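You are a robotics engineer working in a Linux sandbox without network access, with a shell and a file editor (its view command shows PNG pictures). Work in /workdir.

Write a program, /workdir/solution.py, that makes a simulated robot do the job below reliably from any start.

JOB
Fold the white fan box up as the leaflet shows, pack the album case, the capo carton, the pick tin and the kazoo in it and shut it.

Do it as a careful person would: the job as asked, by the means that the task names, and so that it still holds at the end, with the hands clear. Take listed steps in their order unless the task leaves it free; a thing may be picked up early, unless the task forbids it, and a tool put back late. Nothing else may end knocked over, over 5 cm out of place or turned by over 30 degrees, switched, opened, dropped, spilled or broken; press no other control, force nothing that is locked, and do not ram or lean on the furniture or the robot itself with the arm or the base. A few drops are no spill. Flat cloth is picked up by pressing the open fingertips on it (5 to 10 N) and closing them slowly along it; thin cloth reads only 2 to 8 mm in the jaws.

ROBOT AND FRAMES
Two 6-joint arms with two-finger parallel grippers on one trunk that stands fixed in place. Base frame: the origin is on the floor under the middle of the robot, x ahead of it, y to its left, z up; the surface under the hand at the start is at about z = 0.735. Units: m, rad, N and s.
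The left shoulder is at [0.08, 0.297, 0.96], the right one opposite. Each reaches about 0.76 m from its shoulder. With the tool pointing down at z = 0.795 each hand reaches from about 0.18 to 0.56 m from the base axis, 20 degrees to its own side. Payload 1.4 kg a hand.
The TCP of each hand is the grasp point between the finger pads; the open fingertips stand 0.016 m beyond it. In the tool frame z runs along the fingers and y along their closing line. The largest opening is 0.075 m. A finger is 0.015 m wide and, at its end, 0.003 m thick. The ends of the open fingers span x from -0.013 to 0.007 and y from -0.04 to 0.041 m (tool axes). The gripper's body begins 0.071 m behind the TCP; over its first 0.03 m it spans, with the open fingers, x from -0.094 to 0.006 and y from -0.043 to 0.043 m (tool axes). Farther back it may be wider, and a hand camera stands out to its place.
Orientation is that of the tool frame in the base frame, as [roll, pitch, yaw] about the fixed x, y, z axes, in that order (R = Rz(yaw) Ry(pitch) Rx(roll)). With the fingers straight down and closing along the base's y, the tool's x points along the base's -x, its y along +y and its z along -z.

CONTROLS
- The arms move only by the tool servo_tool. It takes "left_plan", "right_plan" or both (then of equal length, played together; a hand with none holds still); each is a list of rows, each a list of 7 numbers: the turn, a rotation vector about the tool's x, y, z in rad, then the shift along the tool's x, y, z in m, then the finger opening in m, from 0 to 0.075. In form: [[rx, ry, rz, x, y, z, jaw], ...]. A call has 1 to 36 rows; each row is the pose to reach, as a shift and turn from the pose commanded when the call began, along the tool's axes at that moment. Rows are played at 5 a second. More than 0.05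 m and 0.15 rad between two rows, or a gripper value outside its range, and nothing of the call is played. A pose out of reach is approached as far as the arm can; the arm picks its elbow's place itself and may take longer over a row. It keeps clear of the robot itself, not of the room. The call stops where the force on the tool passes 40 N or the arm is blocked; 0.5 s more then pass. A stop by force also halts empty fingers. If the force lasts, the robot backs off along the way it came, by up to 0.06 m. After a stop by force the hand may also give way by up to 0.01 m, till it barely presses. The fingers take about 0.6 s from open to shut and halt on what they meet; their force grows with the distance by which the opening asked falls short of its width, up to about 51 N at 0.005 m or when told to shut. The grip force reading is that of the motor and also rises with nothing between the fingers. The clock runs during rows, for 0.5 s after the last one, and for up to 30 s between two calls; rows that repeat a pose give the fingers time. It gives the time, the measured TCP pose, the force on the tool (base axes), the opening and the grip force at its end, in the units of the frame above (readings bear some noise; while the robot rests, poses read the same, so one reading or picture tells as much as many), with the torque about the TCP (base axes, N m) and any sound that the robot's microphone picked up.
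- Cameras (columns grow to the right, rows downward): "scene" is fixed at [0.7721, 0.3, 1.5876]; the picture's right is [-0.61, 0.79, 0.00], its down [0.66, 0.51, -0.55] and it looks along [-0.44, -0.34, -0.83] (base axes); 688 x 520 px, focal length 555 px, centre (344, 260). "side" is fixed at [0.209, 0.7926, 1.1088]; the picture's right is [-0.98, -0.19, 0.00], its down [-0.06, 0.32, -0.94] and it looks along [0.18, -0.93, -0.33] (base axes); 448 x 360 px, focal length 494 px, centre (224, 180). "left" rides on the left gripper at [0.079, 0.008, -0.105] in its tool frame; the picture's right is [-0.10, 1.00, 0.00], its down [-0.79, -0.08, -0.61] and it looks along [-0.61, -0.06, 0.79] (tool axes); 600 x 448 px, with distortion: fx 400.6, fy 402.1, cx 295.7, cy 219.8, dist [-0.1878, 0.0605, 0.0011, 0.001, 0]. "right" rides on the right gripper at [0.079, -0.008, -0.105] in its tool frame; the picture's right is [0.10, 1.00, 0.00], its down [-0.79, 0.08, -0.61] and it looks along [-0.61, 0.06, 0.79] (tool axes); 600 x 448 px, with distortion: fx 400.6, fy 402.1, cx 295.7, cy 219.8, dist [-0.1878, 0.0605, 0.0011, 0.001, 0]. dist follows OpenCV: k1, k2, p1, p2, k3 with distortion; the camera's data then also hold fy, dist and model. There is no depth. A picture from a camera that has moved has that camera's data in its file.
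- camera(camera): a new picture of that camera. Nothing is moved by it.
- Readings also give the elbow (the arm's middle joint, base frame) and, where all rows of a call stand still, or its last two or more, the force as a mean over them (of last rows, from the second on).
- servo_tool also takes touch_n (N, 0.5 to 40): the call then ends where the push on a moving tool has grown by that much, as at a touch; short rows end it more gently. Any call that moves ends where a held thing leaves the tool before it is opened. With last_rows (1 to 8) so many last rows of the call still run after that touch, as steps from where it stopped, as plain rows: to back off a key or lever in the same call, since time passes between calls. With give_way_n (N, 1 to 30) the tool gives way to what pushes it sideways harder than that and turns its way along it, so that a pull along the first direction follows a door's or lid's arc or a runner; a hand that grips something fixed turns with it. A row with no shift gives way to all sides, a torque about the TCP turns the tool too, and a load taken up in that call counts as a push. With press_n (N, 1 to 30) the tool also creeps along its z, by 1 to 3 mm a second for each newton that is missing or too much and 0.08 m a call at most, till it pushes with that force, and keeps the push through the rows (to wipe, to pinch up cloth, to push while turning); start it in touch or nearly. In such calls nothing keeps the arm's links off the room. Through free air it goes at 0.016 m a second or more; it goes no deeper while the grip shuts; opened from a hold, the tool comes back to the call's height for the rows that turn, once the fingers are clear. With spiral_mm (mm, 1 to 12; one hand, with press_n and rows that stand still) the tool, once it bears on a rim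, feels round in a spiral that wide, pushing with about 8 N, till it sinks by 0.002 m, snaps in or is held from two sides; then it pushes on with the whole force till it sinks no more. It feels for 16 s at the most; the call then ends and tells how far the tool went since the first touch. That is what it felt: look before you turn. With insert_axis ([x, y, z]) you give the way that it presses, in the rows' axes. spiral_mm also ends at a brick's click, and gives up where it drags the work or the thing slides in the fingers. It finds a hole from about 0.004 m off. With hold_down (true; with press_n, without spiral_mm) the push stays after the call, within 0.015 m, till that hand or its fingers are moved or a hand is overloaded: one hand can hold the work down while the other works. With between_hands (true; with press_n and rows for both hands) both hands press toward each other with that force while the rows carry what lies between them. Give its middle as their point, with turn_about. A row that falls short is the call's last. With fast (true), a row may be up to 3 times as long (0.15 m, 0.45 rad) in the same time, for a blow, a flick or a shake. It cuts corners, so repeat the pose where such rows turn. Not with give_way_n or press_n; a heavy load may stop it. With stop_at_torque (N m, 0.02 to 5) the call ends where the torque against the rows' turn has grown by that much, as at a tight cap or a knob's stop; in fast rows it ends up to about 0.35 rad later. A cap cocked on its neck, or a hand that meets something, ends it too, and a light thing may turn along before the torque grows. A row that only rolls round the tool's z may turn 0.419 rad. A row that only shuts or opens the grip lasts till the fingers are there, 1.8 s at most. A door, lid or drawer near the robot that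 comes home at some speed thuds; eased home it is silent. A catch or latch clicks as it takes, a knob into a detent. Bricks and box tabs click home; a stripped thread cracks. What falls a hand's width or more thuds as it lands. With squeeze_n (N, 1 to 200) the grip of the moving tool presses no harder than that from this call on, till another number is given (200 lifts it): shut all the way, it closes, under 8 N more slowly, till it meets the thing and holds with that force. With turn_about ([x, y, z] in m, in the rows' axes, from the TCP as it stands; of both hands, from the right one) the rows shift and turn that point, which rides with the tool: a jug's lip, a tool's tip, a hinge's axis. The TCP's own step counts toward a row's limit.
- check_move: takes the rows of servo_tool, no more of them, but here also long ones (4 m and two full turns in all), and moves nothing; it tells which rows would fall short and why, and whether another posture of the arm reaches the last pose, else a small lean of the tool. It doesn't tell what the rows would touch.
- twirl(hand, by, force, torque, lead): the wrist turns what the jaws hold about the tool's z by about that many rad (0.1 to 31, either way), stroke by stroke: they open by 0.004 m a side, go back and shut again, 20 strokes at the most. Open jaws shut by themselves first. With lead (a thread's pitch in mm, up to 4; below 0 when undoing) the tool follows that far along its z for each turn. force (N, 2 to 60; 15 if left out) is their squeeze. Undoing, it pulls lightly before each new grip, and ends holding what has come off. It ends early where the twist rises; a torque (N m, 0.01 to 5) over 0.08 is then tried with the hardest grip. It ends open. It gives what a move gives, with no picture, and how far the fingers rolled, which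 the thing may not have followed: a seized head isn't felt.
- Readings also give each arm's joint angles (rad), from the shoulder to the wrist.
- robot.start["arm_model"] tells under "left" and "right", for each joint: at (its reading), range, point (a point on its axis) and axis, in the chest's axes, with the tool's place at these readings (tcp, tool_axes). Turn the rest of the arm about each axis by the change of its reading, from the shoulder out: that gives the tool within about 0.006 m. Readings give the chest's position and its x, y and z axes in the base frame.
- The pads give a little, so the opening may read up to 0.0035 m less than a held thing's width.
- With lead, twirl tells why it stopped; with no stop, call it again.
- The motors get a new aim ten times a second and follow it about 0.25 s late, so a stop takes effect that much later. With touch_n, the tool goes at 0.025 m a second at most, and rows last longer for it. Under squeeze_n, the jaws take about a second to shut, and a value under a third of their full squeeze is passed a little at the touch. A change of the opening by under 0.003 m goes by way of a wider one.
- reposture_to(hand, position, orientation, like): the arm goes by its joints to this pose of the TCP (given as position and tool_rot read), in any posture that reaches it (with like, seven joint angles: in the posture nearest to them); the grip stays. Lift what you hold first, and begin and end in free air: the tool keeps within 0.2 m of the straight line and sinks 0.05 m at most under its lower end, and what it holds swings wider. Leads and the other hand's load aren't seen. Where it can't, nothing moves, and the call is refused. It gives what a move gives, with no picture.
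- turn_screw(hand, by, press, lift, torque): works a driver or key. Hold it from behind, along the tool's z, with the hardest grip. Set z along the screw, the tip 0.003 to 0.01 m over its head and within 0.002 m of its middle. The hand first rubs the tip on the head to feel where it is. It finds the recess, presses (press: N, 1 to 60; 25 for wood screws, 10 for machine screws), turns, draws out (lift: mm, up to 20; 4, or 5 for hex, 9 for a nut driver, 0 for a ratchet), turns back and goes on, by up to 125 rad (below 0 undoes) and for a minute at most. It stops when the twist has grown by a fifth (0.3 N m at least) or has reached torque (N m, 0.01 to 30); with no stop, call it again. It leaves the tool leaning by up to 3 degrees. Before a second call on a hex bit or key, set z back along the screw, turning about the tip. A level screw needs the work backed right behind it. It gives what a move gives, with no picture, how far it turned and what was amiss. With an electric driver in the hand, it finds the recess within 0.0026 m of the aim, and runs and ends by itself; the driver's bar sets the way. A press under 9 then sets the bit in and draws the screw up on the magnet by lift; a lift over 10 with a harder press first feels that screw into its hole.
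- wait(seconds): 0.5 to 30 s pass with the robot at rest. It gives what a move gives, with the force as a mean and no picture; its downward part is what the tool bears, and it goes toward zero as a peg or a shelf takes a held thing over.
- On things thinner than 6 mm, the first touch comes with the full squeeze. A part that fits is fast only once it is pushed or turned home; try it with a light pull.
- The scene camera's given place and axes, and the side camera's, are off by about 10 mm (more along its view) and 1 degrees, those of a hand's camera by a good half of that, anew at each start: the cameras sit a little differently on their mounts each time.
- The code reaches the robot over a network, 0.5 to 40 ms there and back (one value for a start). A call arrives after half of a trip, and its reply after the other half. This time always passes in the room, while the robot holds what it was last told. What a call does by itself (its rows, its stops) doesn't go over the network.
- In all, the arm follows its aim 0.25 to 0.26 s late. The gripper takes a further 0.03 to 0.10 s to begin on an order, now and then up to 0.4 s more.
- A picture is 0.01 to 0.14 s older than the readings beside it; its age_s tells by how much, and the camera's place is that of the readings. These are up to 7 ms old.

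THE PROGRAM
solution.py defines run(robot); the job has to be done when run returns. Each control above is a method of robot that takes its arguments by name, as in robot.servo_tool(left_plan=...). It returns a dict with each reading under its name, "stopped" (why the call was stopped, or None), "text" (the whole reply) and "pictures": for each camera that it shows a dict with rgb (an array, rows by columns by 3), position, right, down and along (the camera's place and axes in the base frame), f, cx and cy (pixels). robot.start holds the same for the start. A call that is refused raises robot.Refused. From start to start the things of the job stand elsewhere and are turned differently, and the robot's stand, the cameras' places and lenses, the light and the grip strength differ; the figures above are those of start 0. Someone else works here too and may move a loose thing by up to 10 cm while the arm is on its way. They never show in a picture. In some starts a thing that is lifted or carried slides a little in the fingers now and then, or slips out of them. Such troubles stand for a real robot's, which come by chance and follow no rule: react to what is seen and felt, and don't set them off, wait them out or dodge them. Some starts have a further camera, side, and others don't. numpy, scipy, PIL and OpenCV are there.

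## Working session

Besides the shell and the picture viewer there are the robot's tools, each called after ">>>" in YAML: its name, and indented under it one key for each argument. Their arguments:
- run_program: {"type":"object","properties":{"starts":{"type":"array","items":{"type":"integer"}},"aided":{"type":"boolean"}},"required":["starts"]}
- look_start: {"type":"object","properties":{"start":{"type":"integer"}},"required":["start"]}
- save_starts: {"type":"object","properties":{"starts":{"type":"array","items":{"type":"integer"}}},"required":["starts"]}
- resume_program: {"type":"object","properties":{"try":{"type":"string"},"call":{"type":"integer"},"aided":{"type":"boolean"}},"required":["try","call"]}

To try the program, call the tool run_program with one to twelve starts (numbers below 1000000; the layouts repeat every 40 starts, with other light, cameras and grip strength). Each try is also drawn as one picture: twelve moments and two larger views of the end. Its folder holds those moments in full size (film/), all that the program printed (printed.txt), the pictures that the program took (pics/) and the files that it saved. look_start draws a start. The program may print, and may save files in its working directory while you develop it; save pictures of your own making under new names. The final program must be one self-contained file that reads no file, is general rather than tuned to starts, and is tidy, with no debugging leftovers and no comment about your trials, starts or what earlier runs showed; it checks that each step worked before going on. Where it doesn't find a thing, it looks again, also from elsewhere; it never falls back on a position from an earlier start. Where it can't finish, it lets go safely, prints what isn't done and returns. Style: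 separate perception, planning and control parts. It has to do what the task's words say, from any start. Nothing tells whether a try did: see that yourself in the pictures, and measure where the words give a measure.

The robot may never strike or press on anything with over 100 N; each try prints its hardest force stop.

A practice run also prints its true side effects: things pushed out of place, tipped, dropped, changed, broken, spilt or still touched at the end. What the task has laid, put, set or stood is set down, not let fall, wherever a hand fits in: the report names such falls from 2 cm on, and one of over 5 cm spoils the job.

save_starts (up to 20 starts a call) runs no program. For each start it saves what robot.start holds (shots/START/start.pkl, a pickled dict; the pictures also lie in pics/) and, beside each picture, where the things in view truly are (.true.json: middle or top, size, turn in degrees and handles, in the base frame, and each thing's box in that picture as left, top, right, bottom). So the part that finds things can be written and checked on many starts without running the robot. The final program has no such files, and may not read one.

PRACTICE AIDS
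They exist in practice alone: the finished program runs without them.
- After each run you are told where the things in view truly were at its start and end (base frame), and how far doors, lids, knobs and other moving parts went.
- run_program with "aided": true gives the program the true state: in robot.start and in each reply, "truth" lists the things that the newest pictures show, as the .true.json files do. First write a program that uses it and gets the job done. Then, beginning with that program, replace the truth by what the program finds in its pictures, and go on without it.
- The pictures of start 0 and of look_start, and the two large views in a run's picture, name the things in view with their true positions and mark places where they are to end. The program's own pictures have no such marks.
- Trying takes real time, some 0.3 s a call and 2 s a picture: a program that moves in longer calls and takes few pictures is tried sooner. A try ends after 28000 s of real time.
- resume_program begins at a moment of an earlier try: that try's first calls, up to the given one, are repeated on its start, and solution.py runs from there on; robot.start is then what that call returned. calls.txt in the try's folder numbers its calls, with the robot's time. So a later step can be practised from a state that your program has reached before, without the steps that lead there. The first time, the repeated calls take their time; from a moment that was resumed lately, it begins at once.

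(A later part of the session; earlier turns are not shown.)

```bash
cd /workdir; wc -l src/*.py; cat src/m_job.py
```

```text
   154 src/a_geometry.py
   150 src/b_arm.py
   116 src/c_box.py
   486 src/e_vision.py
   110 src/f_room.py
   121 src/g_tracker.py
   111 src/h_ways.py
   593 src/i_styles.py
   268 src/j_planner.py
   155 src/k_control.py
   248 src/l_worker.py
   298 src/m_job.py
  2810 total
from l_worker import *
# ======================================================================================================================
# Skills: folding
# ======================================================================================================================

STANDING = {"far wall": 70, "near wall": 66, "far wing": 83, "near wing": 83, "flap": 56}


class BoxFolder(Worker):
    def angle(self, name):
        return self.tracker.folds[name]

    def lift(self, task, name):
        """Raises a flat or nearly flat panel by some degrees."""
        lifter, = self.get_ready(task)
        angle = self.angle(name)
        self.foresee({name: (angle + 12, 4)}, {name: (angle, 2)}, {name: (angle + 24, 5)}, shift=5)
        if angle < 5:
            lifter = self.lift_flat(lifter)
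        else:
            squeeze, press, pull = lifter.loads(angle)
            self.do((lifter, lifter.take_raised_edge(angle, press, pull)), squeeze=squeeze)
            self.await_grip(lifter, 3)
            self.do((lifter, lifter.further_swing(angle) + [Way(rows=12)]))
        self.do((lifter, lifter.let_go()), squeeze=FULL_SQUEEZE)
        self.look(lifter.hand)
        return self.angle(name) > angle + 4

    def felt(self, part, contact):
        """Where a point of a hand is in the plane of its stance."""
        return part.stance.locate(inverse(self.tracker.box) @ self.rig.measured(part.hand), contact)

    def lift_flat(self, lifter):
        outer = lifter.outer(lifter.opening)
        self.do((lifter, lifter.touch_edge()), squeeze=FULL_SQUEEZE)
        for by in (5, 10, 15):
            if self.felt(lifter, outer)[0] > lifter.reach - 1.5:
                self.do((lifter, lifter.nudge_edge(by)))
        self.do((lifter, lifter.take_flat_edge(self.felt(lifter, outer)[0])), squeeze=lifter.SQUEEZE)
        width = self.rig.width(lifter.hand)
        if self.await_grip(lifter, lifter.SQUEEZE - 5) and width > lifter.reach:
            width = self.rig.width(lifter.hand)
            lifter = lifter.moved(self.felt(lifter, lifter.outer(width))[0] - lifter.reach)
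            self.do((lifter, lifter.first_swing(width) + [Way(rows=12)]))
        return lifter

    def bend(self, task, name):
        """Bends a raised panel over so far that it stays up."""
        bender, = self.get_ready(task)
        angle, is_wall = self.angle(name), "wall" in name
        self.foresee({name: (77 if is_wall else 65, 6)}, {name: (angle, 3)}, {name: (52, 7)})
        self.do((bender, bender.take_raised_edge(angle, 11, 1) + bender.stand_up(angle)), squeeze=8)
        self.do((bender, bender.pinch()), squeeze=30)
        self.await_grip(bender, 15)
        self.do((bender, bender.bend()), squeeze=40)
        self.rig.wait(10 if is_wall else 2)
        self.do((bender, bender.let_go()), squeeze=FULL_SQUEEZE)
        self.look(bender.hand)
        return self.angle(name) > angle + 4

    def overfold(self, task, name):
        folder, = self.get_ready(task)
        angle = self.angle(name)
        self.foresee({name: (89, 6)}, {name: (angle, 3)}, {name: (112, 8)})
        self.do((folder, folder.close_in()), squeeze=9)
        if self.await_grip(folder, 6) and self.rig.width(folder.hand) > 35:
            width = self.rig.arms[folder.hand].jaw = self.rig.width(folder.hand)
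            folder = folder.moved(self.felt(folder, folder.outer(width))[0] - 1.5)
            self.do((folder, folder.fold_over(1.5 - width)), squeeze=FULL_SQUEEZE)
            self.rig.wait(6)
        self.do((folder, folder.let_go()), squeeze=FULL_SQUEEZE)
        self.look(folder.hand)
        return self.angle(name) > angle + 4

    def stand_panel_up(self, name):
        """One move toward a standing side wall, wing or flap. Tells whether it stands."""
        tasks, angle = self.planner.stages[name], self.angle(name)
        phase = int(np.searchsorted((30, 55)[:len(tasks) - 1], angle))
        self.make_room(name, tasks[phase:])
        (self.lift, self.bend, self.overfold)[phase](tasks[phase], name)
        return self.angle(name) > STANDING[name]

    def fold_ear(self, name):
        self.make_room(name, self.planner.stages[name])
        sweeper, holder = self.get_ready(self.planner.stages[name][0])
        angle, wall = self.angle(name), PANELS[name].parent
        lean = self.angle(wall)
        behind = sweeper.get_behind(angle, lean)
        self.foresee({name: (83, 6), wall: (lean - 2, 5)}, *({name: (a, 9)} for a in (angle, 30, 57, 105)))
        self.do((holder, holder.press()), (sweeper, behind[:1]))
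        self.do((sweeper, behind + sweeper.sweep(angle, lean)))
        self.rig.wait(7)
        self.do((sweeper, sweeper.let_go(lean)))
        if name == "far front ear":
            self.do((sweeper, sweeper.right_wall(lean)))
        self.do((holder, holder.let_go()))
        self.look(sweeper.hand, holder.hand)
        if self.angle(name) < 74:
            self.failed.append(sweeper)
        return self.angle(name) >= 74

    def hold_near_wall(self, holder):
        """Returns the holder for the wall as it stands, and its pose in the box frame."""
        holder = holder.for_folds(self.tracker.folds)
        self.pinch(holder)
        return holder, inverse(self.tracker.box) @ self.rig.aimed(holder.hand).tool

    def raise_front_wall(self, stage):
        self.make_room(stage, self.planner.stages[stage])
        scooper, holder = self.get_ready(self.planner.stages[stage][0])
        holder, held = self.hold_near_wall(holder)
        grip = self.grip_on_box(holder)
        self.foresee({"front wall": (45, 7), "wall top": (2, 2), "inner wall": (2, 2)},
                     {"front wall": (0, 3)}, {"front wall": (22, 9)}, shift=6)
        self.do((holder, holder.roll(held)))
        self.do((scooper, scooper.reach_under()))
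        self.do((holder, holder.press(held, 3, 6)), (scooper, [scooper.at_angle(18, rows=6)]))
        self.follow(holder, grip)
        self.do((scooper, scooper.raise_wall() + [Way(rows=15)]))
        self.follow(holder, grip)
        self.do((scooper, scooper.let_go()))
        self.do((holder, holder.let_go()))
        self.look(scooper.hand, holder.hand)
        return self.angle("front wall") > 25

    def crease_wall_top(self, stage):
        self.make_room(stage, self.planner.stages[stage])
        creaser, holder = self.get_ready(self.planner.stages[stage][0])
        holder, held = self.hold_near_wall(holder)
        self.do((holder, holder.press(held, 3, 4)))
        if not self.look(creaser.hand):
            return False
        grip, angle = self.grip_on_box(holder), self.angle("front wall")
        self.foresee(*({"front wall": (12, 6), "wall top": (top, 8), "inner wall": (inner, 4 + inner / 4)}
                       for top, inner in ((62, 2), (5, 50), (20, 2))))
        self.do((creaser, creaser.press_flat(angle)))
        self.do((creaser, creaser.pinch()), squeeze=30)
        self.await_grip(creaser, 15)
        self.do((creaser, creaser.bend()), squeeze=40)
        self.rig.wait(8)
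        self.follow(holder, grip)
        self.do((creaser, creaser.let_go()), squeeze=FULL_SQUEEZE)
        self.do((holder, holder.let_go()))
        self.look(creaser.hand, holder.hand)
        return self.angle("wall top") > 42

    def roll_inner_wall(self):
        roller, holder = self.get_ready(self.planner.stages["inner wall"][0])
        holder, held = self.hold_near_wall(holder)
        self.do((holder, holder.press(held, 3, 4)))
        if not self.look(roller.hand):
            return
        front, top, inner = (self.angle(name) for name in ("front wall", "wall top", "inner wall"))
        rolled = {"front wall": (91, 2), "wall top": (76, 5), "inner wall": (102, 5), "far wall": (87, 4), "near wall": (88, 2),
                  "far front ear": (88, 2), "near front ear": (88, 2)}
        self.foresee(rolled, *({"front wall": (48, 9), "wall top": (55, 8), "inner wall": (inner, 12), "far wall": (77, 4),
                                "near wall": (77, 4), "far front ear": (80, 4), "near front ear": (80, 4)} for inner in (5, 30, 60)),
                     {"front wall": (12, 6), "wall top": (75, 12), "inner wall": (2, 4), "far wall": (73, 4), "near wall": (77, 4),
                      "far front ear": (80, 4), "near front ear": (80, 4)})
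        self.do((roller, roller.get_behind(front, top, inner) + roller.raise_wall(front, 55, inner)))
        self.do((holder, holder.press(held, 93 - holder.angle, 5)))
        grip = self.grip_on_box(holder)
        self.do((roller, roller.raise_wall(55, 90, inner)))
        for force in (12, 14, 16, 18):
            self.follow(holder, grip)
            self.do((roller, roller.ease() + roller.press_in(force)))
            if self.felt(roller, roller.tip(-26))[1] < 40:
                self.do((roller, roller.descend()))
                self.follow(holder, grip)
                self.do((holder, [Way(pushes=[], rows=2), Way(jaw=14, rows=3)]))
                self.seat_tabs(roller)
                break
        self.do((roller, roller.let_go()))
        self.do((holder, holder.for_folds({"near wall": 89}).let_go()))
        self.look(roller.hand, holder.hand)

    def seat_tabs(self, seater):
        """Nudges the inner wall on, a little farther each time, until its tabs drop into their slots."""
        self.do((seater, seater.close_in()))
        for opening in (11.3, 10.5, 9.7, 9, 8):
            if "click" not in self.rig.heard:
                self.do((seater, seater.nudge(opening)))

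    def lock_front(self, stage):
        """Rolls the inner wall in and presses its tabs into their slots, which is heard."""
        tasks = self.planner.stages[stage]
        self.make_room(stage, tasks)
        self.rig.heard = ""
        if self.is_rolled():
            seater, = self.get_ready(tasks[1])
            self.tracker.unsettle(6, 2)
            self.do((seater, seater.straddle()))
            self.seat_tabs(seater)
            self.do((seater, seater.let_go()))
        else:
            self.roll_inner_wall()
        if "click" not in self.rig.heard and self.is_rolled():
            presser, = self.get_ready(tasks[2])
            self.do((presser, presser.take(20) + presser.let_go()))
        if "click" in self.rig.heard:
            self.tracker.lock(LOCKED)
            self.doubts = ()
        return "click" in self.rig.heard

    def is_rolled(self):
        return sum(map(self.angle, ("front wall", "wall top", "inner wall"))) > 245

    def fold_back_wall(self, stage):
        self.make_room(stage, self.planner.stages[stage])
        tilter, holder = self.get_ready(self.planner.stages[stage][0])
        self.foresee({"base": (36, 5)}, {"base": (0, 2)}, {"base": (18, 7)}, shift=6)
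        self.do((holder, holder.press()), (tilter, tilter.touch()))
        self.do((tilter, tilter.tilt()))
        self.rig.wait(6)
        self.do((tilter, tilter.let_go()))
        self.do((holder, [holder.at(2), Way(shifted(holder.at(75).tool, -80 * Y))]))
        self.look("scene", holder.hand)
        return self.angle("base") > 22

    def set_tray_down(self, stage):
        self.make_room(stage, self.planner.stages[stage])
        leveller, = self.get_ready(self.planner.stages[stage][0])
        angle = self.angle("base")
        self.foresee({"base": (0, 0.3), "back wall": (34, 5)}, {"base": (angle, 4), "back wall": (0, 0.3)}, shift=8)
        self.do((leveller, leveller.push_down(angle)))
        self.look("scene", leveller.hand)
        return self.angle("base") < 5

    def shut_lid(self, stage):
        self.make_room(stage, self.planner.stages[stage])
        tucker, pusher = self.get_ready(self.planner.stages[stage][0])
        wall = self.angle("back wall")
        self.foresee({"back wall": (89, 2), "lid": (92, 2), "flap": (87, 2), "far wing": (90, 2), "near wing": (90, 2)},
                     *({"back wall": (back, 8), "lid": (lid, 10), "flap": (66, 8)} for back, lid in ((45, 5), (50, 45), (75, 75))))
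        self.do((tucker, tucker.take(12)), (pusher, [pusher.hover(wall), pusher.behind(wall, 35, stride=20)]))
        self.check_holds(tucker)
        self.do((pusher, pusher.raise_lid(wall)), (tucker, tucker.press(12, 3.5)))
        self.check_holds(tucker, pusher)
        self.do((tucker, tucker.stand_back()))
        self.do((pusher, [pusher.lower(55)]))
        stages = [(v, 88, (-push, -0.2 * push), 55, (0.8 * push, -3.5 - 0.3 * push)) for v, push in ((84, 2), (76, 5), (68, 5.5))]
        stages += [(67, z, (-5.5, 0), lid, (4.5, -press)) for lid, z, press in ((61, 80, 7), (67, 72, 8), (73, 68, 10), (79, 68, 12))]
        for v, z, on_flap, lid, on_lid in stages:
            self.do((tucker, [tucker.before_flap(v, z, on_flap, rows=4)]), (pusher, [pusher.lower(lid, on_lid)]))
            self.check_holds(tucker, pusher)
        self.do((tucker, tucker.withdraw()), (pusher, [pusher.lower(82, (0, -6))]))
        self.do((pusher, pusher.press_shut() + [Way(rows=12)]))
        self.do((pusher, [Way(pushes=[]), raised(pusher.press_shut()[0], 110)]))
        self.look("scene", pusher.hand)
        return self.angle("lid") > 85


# ======================================================================================================================
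# The job
# ======================================================================================================================

class Job(BoxFolder):
    def __init__(self, robot):
        super().__init__(robot)
        self.steps = None

    def list_steps(self):
        walls = sorted(WALLS_UP, key=lambda name: -self.planner.rate(self.planner.stages[name], self.tracker.belief["box"]))
        self.planner.stages = {name: self.planner.stages[name] for name in (*walls, *self.planner.stages)}
        return ([(name, self.stand_panel_up, 12) for name in walls] + [(name, self.fold_ear, 5) for name in EARS]
                + [("front wall", self.raise_front_wall, 4), ("wall top", self.crease_wall_top, 4)]
                + [("inner wall", self.lock_front, 8), ("back wall", self.fold_back_wall, 4)]
                + [(name, self.stand_panel_up, 12) for name in ("near wing", "far wing", "flap")]
                + [("tray", self.set_tray_down, 4), ("lid", self.shut_lid, 3)])

    def insist(self, name, skill, tries):
        """Repeats a skill until it tells that its step is done."""
        for _ in range(tries):
            try:
                if skill(name):
                    return
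            except Interrupted:
                self.failed += self.busy
                self.back_off()
                self.look("scene", *HANDS)
        raise Unfinished(f"the step with the {name} didn't succeed")

    def work(self):
        if self.steps is None:
            self.survey()
            self.steps = self.list_steps()
        while self.steps:
            self.insist(*self.steps[0])
            del self.steps[0]
        self.go_to({})


def run(robot):
    job = Job(robot)
    try:
        job.work()
    except Unfinished as reason:
        print(f"Stopped: {reason}.")
```

```bash
cd /workdir; cat src/l_worker.py src/k_control.py
```

```text
from j_planner import *
from k_control import *
# ======================================================================================================================
# Skills: looking, getting into position and moving the box
# ======================================================================================================================

# Yaw, leans along u and v, the v looked at and the height of the views that tell how each arm truly stands.
SURVEY = {"right": ((0, 0, 0, 0, 170), (55, 0, 0, 40, 120), (90, 20, 0, -40, 100), (-50, 0, 0, -220, 130), (15, 10, 25, 0, 110)),
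          "left": ((-45, 0, 0, 110, 170), (-95, 0, -10, 60, 130), (-10, 10, -30, 90, 100))}
WHOLE_TABLE = (np.array([420.0, -170.0, 0.0]), (250, 290, 80))
NEARBY = (130, 130, 32)


class Worker:
    """Joins perception, planning and control."""

    def __init__(self, robot):
        self.tracker = Tracker()
        self.rig = Rig(robot, self.tracker)
        self.planner = Planner(self.tracker)
        self.fixed_cameras = [camera for camera in ("scene", "side") if camera in robot.start["pictures"]]
        self.doubts = ()      # other states of the folds that the last move may have left
        self.looked = set()   # cameras that have looked since the last move
        self.busy = ()        # the parts that the hands are playing
        self.failed = []      # parts that didn't do what they should

    def do(self, *paths, squeeze=None):
        """Plays pairs of a part and its ways, in the box frame, together."""
        self.looked = set()
        self.rig.move({part.hand: ways for part, ways in paths}, self.tracker.box, squeeze)

    def foresee(self, folds, *doubts, shift=4.0):
        """Tells the tracker what the coming move should do to the folds, and what it may do instead."""
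        self.tracker.unsettle(shift, shift / 3)
        self.tracker.expect(folds)
        self.doubts = doubts

    def await_grip(self, part, force):
        """Gives slow jaws time to come up to a force, and tells whether they did."""
        for _ in range(3):
            if self.rig.grip_force(part.hand) < force:
                self.do((part, [Way(rows=3)]))
        return self.rig.grip_force(part.hand) >= force

    def check_holds(self, *parts, tolerance=22):
        """Makes sure that hands which press on the box haven't slipped off it."""
        for part in parts:
            tools = self.rig.measured(part.hand), self.rig.aimed(part.hand).tool
            if length(apply(tools[0], TIP_Z * Z) - apply(tools[1], TIP_Z * Z)) > tolerance:
                raise Interrupted(f"the {part.hand} hand has slipped")

    # ---- Travel

    def routes(self, goals, order):
        """The least gap and the paths when the hands go to their goals one after the other."""
        postures, gaps, paths = {hand: self.rig.aimed(hand) for hand in HANDS}, [0.0], []
        for hand in order:
            goal = goals[hand]
            arrived = Posture(hand, joints_for(hand, goal.tool))
            distance, angle = separation(postures[hand].tool, goal.tool)
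            if distance > 12 or angle > 4 or abs(goal.jaw - self.rig.arms[hand].jaw) > 1:
                opening = max(goal.jaw, self.rig.arms[hand].jaw)
                gap, tools = self.planner.route(postures[hand], goal.tool, postures[OTHER[hand]], opening)
                paths.append({hand: [Way(tool, [], goal.jaw, rows=1) for tool in tools] + [Way(rows=1)]})
                gaps += [gap, arm_distance(arrived, postures[OTHER[hand]]) - 15]
                postures[hand] = arrived
        return min(gaps), paths

    def go_to(self, hovers):
        """Brings hands to ways given in the base frame, and parks the others."""
        parked = {hand: Way(PARKED[hand], jaw=self.rig.arms[hand].jaw) for hand in HANDS}
        orders = (HANDS, HANDS[::-1]) if "left" not in hovers else (HANDS[::-1], HANDS)
        gap, paths = max((self.routes({**parked, **hovers}, order) for order in orders), key=lambda route: route[0])
        if gap < -10 and hovers:
            self.go_to({})
            gap, paths = max((self.routes({**parked, **hovers}, order) for order in orders), key=lambda route: route[0])
        for path in paths:
            self.looked = set()
            self.rig.move(path, squeeze=FULL_SQUEEZE)
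            self.rig.check_arrival(*path)

    def hover(self, parts):
        self.busy = parts
        self.go_to({part.hand: replace(part.hover(), tool=self.tracker.box @ part.hover().tool) for part in parts})

    def extra_cost(self, part):
        """Prefers parts that haven't failed and that begin near where the hand is."""
        joints = joints_for(part.hand, self.tracker.box @ part.hover().tool)
        return 10 * self.failed.count(part) + 1.5 * np.abs(joints - self.rig.aimed(part.hand).joints).max()

    def choose(self, task):
        return self.planner.choose(task, self.tracker.box[None], self.extra_cost)

    def get_ready(self, task):
        """Brings the best parts for a task over the box, and looks from there."""
        for _ in range(3):
            planned = self.tracker.box
            worth, parts = self.choose(task)
            if worth < 0:
                break
            self.hover(parts)
            if self.look(*(part.hand for part in parts)):
                distance, angle = separation(planned, self.tracker.box)
                if distance < 15 and angle < 5:
                    return parts
        raise Interrupted("the box doesn't lie where the hands can work on it")

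    def back_off(self):
        """Unloads the hands, lets go of what they pinch and lifts them off the box."""
        for hand in HANDS:
            tool, width = self.rig.measured(hand), self.rig.width(hand)
            if tool[2, 3] < TABLE_Z + 190:
                opening = min(WIDEST, width + 25)
                drawn = Way(shifted(tool, -50 * tool[:3, 2]), stride=15)
                try:
                    self.rig.move({hand: [Way(tool, [], rows=5), Way(jaw=opening, rows=4), drawn, raised(drawn, 40)]},
                                  squeeze=FULL_SQUEEZE)
                except Interrupted:
                    continue
        self.looked = set()
        self.tracker.unsettle(8, 3, 4)

    # ---- Looking

    def sees_box(self, *cameras):
        found = self.tracker.correct([self.rig.view(camera) for camera in cameras], self.doubts)
        if found:
            self.doubts = ()
            self.looked |= set(cameras)
        return found

    def look(self, *cameras):
        """Looks at the box. Tells whether it was in sight, so that the hands didn't have to leave and search."""
        cameras = [camera for camera in cameras if camera not in self.looked]
        if not cameras or self.sees_box(*cameras):
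            return True
        self.tracker.unsettle(8, 3, 3)
        if self.sees_box("scene", *(camera for camera in cameras if camera != "scene")):
            return True
        self.back_off()
        self.find_box((self.tracker.belief["box"].copy(), NEARBY), WHOLE_TABLE)
        return False

    def search_views(self):
        """Pictures of the table from one place after another."""
        if self.planner.room:
            self.go_to({})
        yield from (self.rig.view(camera) for camera in self.fixed_cameras)
        for hand, y in (("right", -180), ("left", 100), ("right", -360)):
            self.rig.reposture(hand, pose(DOWN, (290, y, 1020)))
            view = self.rig.view(hand)
            self.rig.reposture(hand, PARKED[hand])
            yield view

    def find_box(self, *areas):
        for view in self.search_views():
            self.tracker.note_posture(view)
            if any(self.tracker.search(view, *area, self.doubts) for area in areas):
                self.doubts = ()
                return view
        raise Unfinished("the box can't be found")

    def map_room(self, views):
        board, _ = max((search_board(self.tracker.belief, view) for view in views), key=lambda found: found[1])
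        self.planner.room = Room(self.tracker.belief, views, board)

    def survey(self):
        """Finds the flat blank, uses it as a gauge for the arms and cameras, and maps the table."""
        for hand in HANDS:
            self.rig.reposture(hand, PARKED[hand])
        for _ in range(3):
            self.tracker.belief = first_belief()
            self.map_room([self.find_box(WHOLE_TABLE)])
            seen = {hand: sum(self.survey_view(hand, style) for style in styles) for hand, styles in SURVEY.items()}
            self.go_to({"left": Way(pose(DOWN, (300, 190, 1000)), jaw=WIDEST)})
            overview = self.rig.view("left")
            self.go_to({})
            views = [self.rig.view(camera) for camera in self.fixed_cameras]
            if min(seen.values()) >= 2 and self.tracker.correct(views[:1]):
                self.tracker.correct(views[1:] + [overview])
                self.map_room([views[0], overview])
                return
        raise Unfinished("the blank can't be measured")

    def survey_view(self, hand, style):
        worth, parts = self.choose(looking_task(hand, *style, {}))
        if worth < 0:
            return False
        self.hover(parts)
        view = self.rig.view(hand)
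        self.tracker.fit_fingers(view)
        return self.tracker.correct([view])

    # ---- Sliding the box

    def pinch(self, pincher):
        """Takes a standing panel between the fingers."""
        self.do((pincher, pincher.take()), squeeze=FULL_SQUEEZE)
        self.tracker.unsettle(3, 1)
        self.tracker.belief.loosen(pincher.name, 3)
        if not self.await_grip(pincher, 15) or not 0.8 < self.rig.width(pincher.hand) < 5:
            raise Interrupted(f"the {pincher.name} isn't between the fingers")

    def grip_on_box(self, part):
        return inverse(self.rig.measured(part.hand)) @ self.tracker.box

    def follow(self, part, grip):
        """Moves the believed box along with the hand that holds it."""
        self.tracker.belief["box"][:] = place_of(self.rig.measured(part.hand) @ grip)

    def carry(self, goal):
        """Slides the box toward a place."""
        part, places = self.planner.plan_carry(goal, self.tracker.folds, self.extra_cost)
        if part is None:
            raise Unfinished("no hand can slide the box")
        self.hover([part])
        if not self.look(part.hand) or length(self.tracker.belief["box"] - places[0]) > 15:
            return
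        if isinstance(part, Pincher):
            self.pinch(part)
        else:
            self.do((part, part.press()))
        grip, start = self.grip_on_box(part), self.tracker.belief["box"].copy()
        places[:, 2] += start[2] - places[0, 2]
        tool = inverse(self.tracker.box) @ self.rig.aimed(part.hand).tool
        pushes = None if isinstance(part, Pincher) else [(part.force * (0.45 * unit((goal - start) * [1, 1, 0]) - Z), TIP_Z * Z)]
        slide = [Way(on_table(place) @ tool, pushes, stride=18) for place in np.linspace(start, places[-1], 5)[1:]]
        try:
            self.rig.move({part.hand: slide + [Way(rows=2)]}, holding=pushes is None)
        finally:
            self.follow(part, grip)
            slip = 3 if isinstance(part, Pincher) else 5 + 0.15 * length(places[-1] - start)
            self.tracker.unsettle(slip, slip / 2.5)
        self.do((part, part.let_go()))
        self.look(part.hand)

    def make_room(self, stage, tasks):
        """Slides the box until the hands can do the tasks that are left of a stage."""
        names = list(self.planner.stages)
        later = [self.planner.stages[name] for name in names[names.index(stage) + 1:][:5]]
        for attempt in range(5):
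            worth = self.planner.rate(tasks, self.tracker.belief["box"])
            if worth > 9 - 2 * attempt:
                return
            best, goal = self.planner.best_place(tasks, later, self.tracker.folds)
            if worth > max(best - 3, 1):
                return
            self.carry(goal)
from g_tracker import *
from h_ways import *
# ======================================================================================================================
# Control
# ======================================================================================================================

ROWS_A_CALL = 36
FULL_SQUEEZE = 200
FREE_STEP, LOADED_STEP = 0.13, 0.06


class Interrupted(Exception):
    """A move ended before its last row."""


@dataclass
class Command:
    tool: np.ndarray
    jaw: float
    joint_step: float          # the most that a joint may turn in a row on the way there


@dataclass
class ArmState:
    command: np.ndarray        # the pose last sent to the arm
    joints: np.ndarray         # the readings that it is meant to give
    jaw: float
    heading: np.ndarray = field(default_factory=lambda: np.zeros(6))   # for each joint, the way it last went
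    wrench: np.ndarray = field(default_factory=lambda: np.zeros(6))
    in_step: bool = True       # whether the command is known


class Rig:
    """Moves the soft arms to true poses: it allows for their errors, their friction and the loads that they bear."""

    def __init__(self, robot, tracker):
        self.robot, self.tracker = robot, tracker
        self.readings = robot.start
        self.heard = ""
        self.arms = {hand: self.resting(hand, in_step=False) for hand in HANDS}

    def resting(self, hand, in_step=True):
        tool = tool_reading(self.readings, hand)
        return ArmState(tool, joints_for(hand, tool), min(self.width(hand), WIDEST), in_step=in_step)

    def width(self, hand):
        return 1000 * self.readings[hand + "_width"]

    def grip_force(self, hand):
        return self.readings[hand + "_grip_force"]

    def aimed(self, hand):
        return true_posture(self.tracker.belief, hand, self.arms[hand].joints)

    def measured(self, hand):
        """The true pose of the tool, by the readings and the load."""
        posture = true_posture(self.tracker.belief, hand, joints_for(hand, tool_reading(self.readings, hand)))
        return Posture(hand, posture.joints - JOINT_FLEX * posture.torques(self.arms[hand].wrench)).tool

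    def check_arrival(self, hand):
        """Makes sure that a hand in free air stands where it was sent."""
        distance, angle = separation(tool_reading(self.readings, hand), self.arms[hand].command)
        if distance > 22 or angle > 5:
            self.arms[hand] = self.resting(hand, in_step=False)
            raise Interrupted(f"the {hand} hand is off its way")

    def view(self, camera):
        return View(camera, self.robot.camera(camera=camera)["pictures"][camera], self.readings)

    def take(self, reply):
        self.readings = reply
        self.heard += "".join(line for line in reply["text"].splitlines() if "heard" in line)

    def wait(self, seconds):
        self.take(self.robot.wait(seconds=seconds))

    def reposture(self, hand, tool):
        """Goes by the joints to a pose of the readings. This unloads the arm and makes its command known."""
        tool = Posture(hand, nearest_reachable(hand, joints_for(hand, tool))).tool
        try:
            self.take(self.robot.reposture_to(hand=hand, position=(tool[:3, 3] / 1000).tolist(),
                                              orientation=Rotation.from_matrix(tool[:3, :3]).as_euler("xyz").tolist()))
        except self.robot.Refused as refusal:
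            self.arms[hand].in_step = True
            raise Interrupted(str(refusal)) from refusal
        self.arms[hand] = ArmState(tool, joints_for(hand, tool), self.arms[hand].jaw)

    def commands(self, hand, frame, ways):
        """The command for each row of a path in a frame."""
        if not self.arms[hand].in_step:
            self.reposture(hand, tool_reading(self.readings, hand))
        arm, back = self.arms[hand], inverse(frame)
        rows = path_rows(ways, back @ self.aimed(hand).tool, turned_wrench(back, arm.wrench), arm.jaw)
        commands = []
        for tool, wrench, jaw in rows:
            posture = Posture(hand, joints_for(hand, frame @ tool))
            joints = nearest_reachable(hand, readings_for(self.tracker.belief, posture))
            arm.heading = np.clip(arm.heading + (joints - arm.joints) / np.radians(0.15), -1, 1)
            arm.joints, arm.wrench, arm.jaw = joints, turned_wrench(frame, wrench), jaw
            lead = posture.friction_band() * arm.heading + posture.torques(arm.wrench) * JOINT_GIVE
            command = Posture(hand, nearest_reachable(hand, joints + lead)).tool
            commands.append(Command(command, jaw, LOADED_STEP if length(wrench[:3]) > 7 else FREE_STEP))
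        return commands

    def rows_through(self, goals):
        """Rows, each with a command for each hand, that go through the goals in steps that the arms can follow."""
        last, rows = {hand: self.arms[hand].command for hand in goals[0]}, []
        for goal in goals:
            count = 1
            for hand, command in goal.items():
                distance, angle = separation(last[hand], command.tool)
                turned = np.abs(joints_for(hand, command.tool) - joints_for(hand, last[hand])) * [1, 1, 1, 0.7, 0.7, 0.5]
                count = max(count, int(np.ceil(max(distance / 48, angle / 8.3, turned.max() / command.joint_step))))
            rows += [{hand: replace(command, tool=between(last[hand], command.tool, share)) for hand, command in goal.items()}
                     for share in np.arange(1, count + 1) / count]
            last = {hand: command.tool for hand, command in goal.items()}
        return rows

    def move(self, paths, frame=np.eye(4), squeeze=None, holding=False):
        """Plays paths, given by hand in a frame, together. Unless holding, it goes on where card leaves the fingers."""
        commands = {hand: self.commands(hand, frame, ways) for hand, ways in paths.items()}
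        rows = self.rows_through([{hand: steps[min(number, len(steps) - 1)] for hand, steps in commands.items()}
                                  for number in range(max(map(len, commands.values())))])
        while rows:
            stopped = self.play(rows[:ROWS_A_CALL], squeeze)
            if "out of reach" in self.readings["text"]:
                self.arms.update({hand: self.resting(hand, in_step=False) for hand in (HANDS if stopped else paths)})
                raise Interrupted("a pose was out of reach")
            if not stopped:
                rows = rows[ROWS_A_CALL:]
            elif "left the tool" in stopped and not holding:
                rows = self.taken_up_again(rows, stopped)
            else:
                self.arms = {hand: self.resting(hand) for hand in HANDS}
                raise Interrupted(stopped)

    def taken_up_again(self, rows, stopped):
        """The rows that a stop has left, for both hands, as it has unloaded both."""
        number = re.search(r"row (\d+)", stopped)
        still = {hand: Command(arm.command, arm.jaw, LOADED_STEP) for hand, arm in self.arms.items()}
        for hand, arm in self.arms.items():
            arm.command = tool_reading(self.readings, hand)
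        first = min(int(number.group(1)) if number else ROWS_A_CALL, len(rows)) - 1
        return self.rows_through([{**still, **row} for row in rows[first:]])

    def play(self, rows, squeeze):
        """Sends rows to the robot, and tells why it stopped, if it did."""
        options = {} if squeeze is None else {"squeeze_n": squeeze}
        for hand in rows[0]:
            steps = [(inverse(self.arms[hand].command) @ row[hand].tool, row[hand].jaw) for row in rows]
            options[hand + "_plan"] = [[*rotation_vector(step[:3, :3]).tolist(), *(step[:3, 3] / 1000).tolist(),
                                        float(np.clip(jaw, 0, WIDEST)) / 1000] for step, jaw in steps]
            self.arms[hand].command = rows[-1][hand].tool
        self.take(self.robot.servo_tool(**options))
        return self.readings["stopped"]
```

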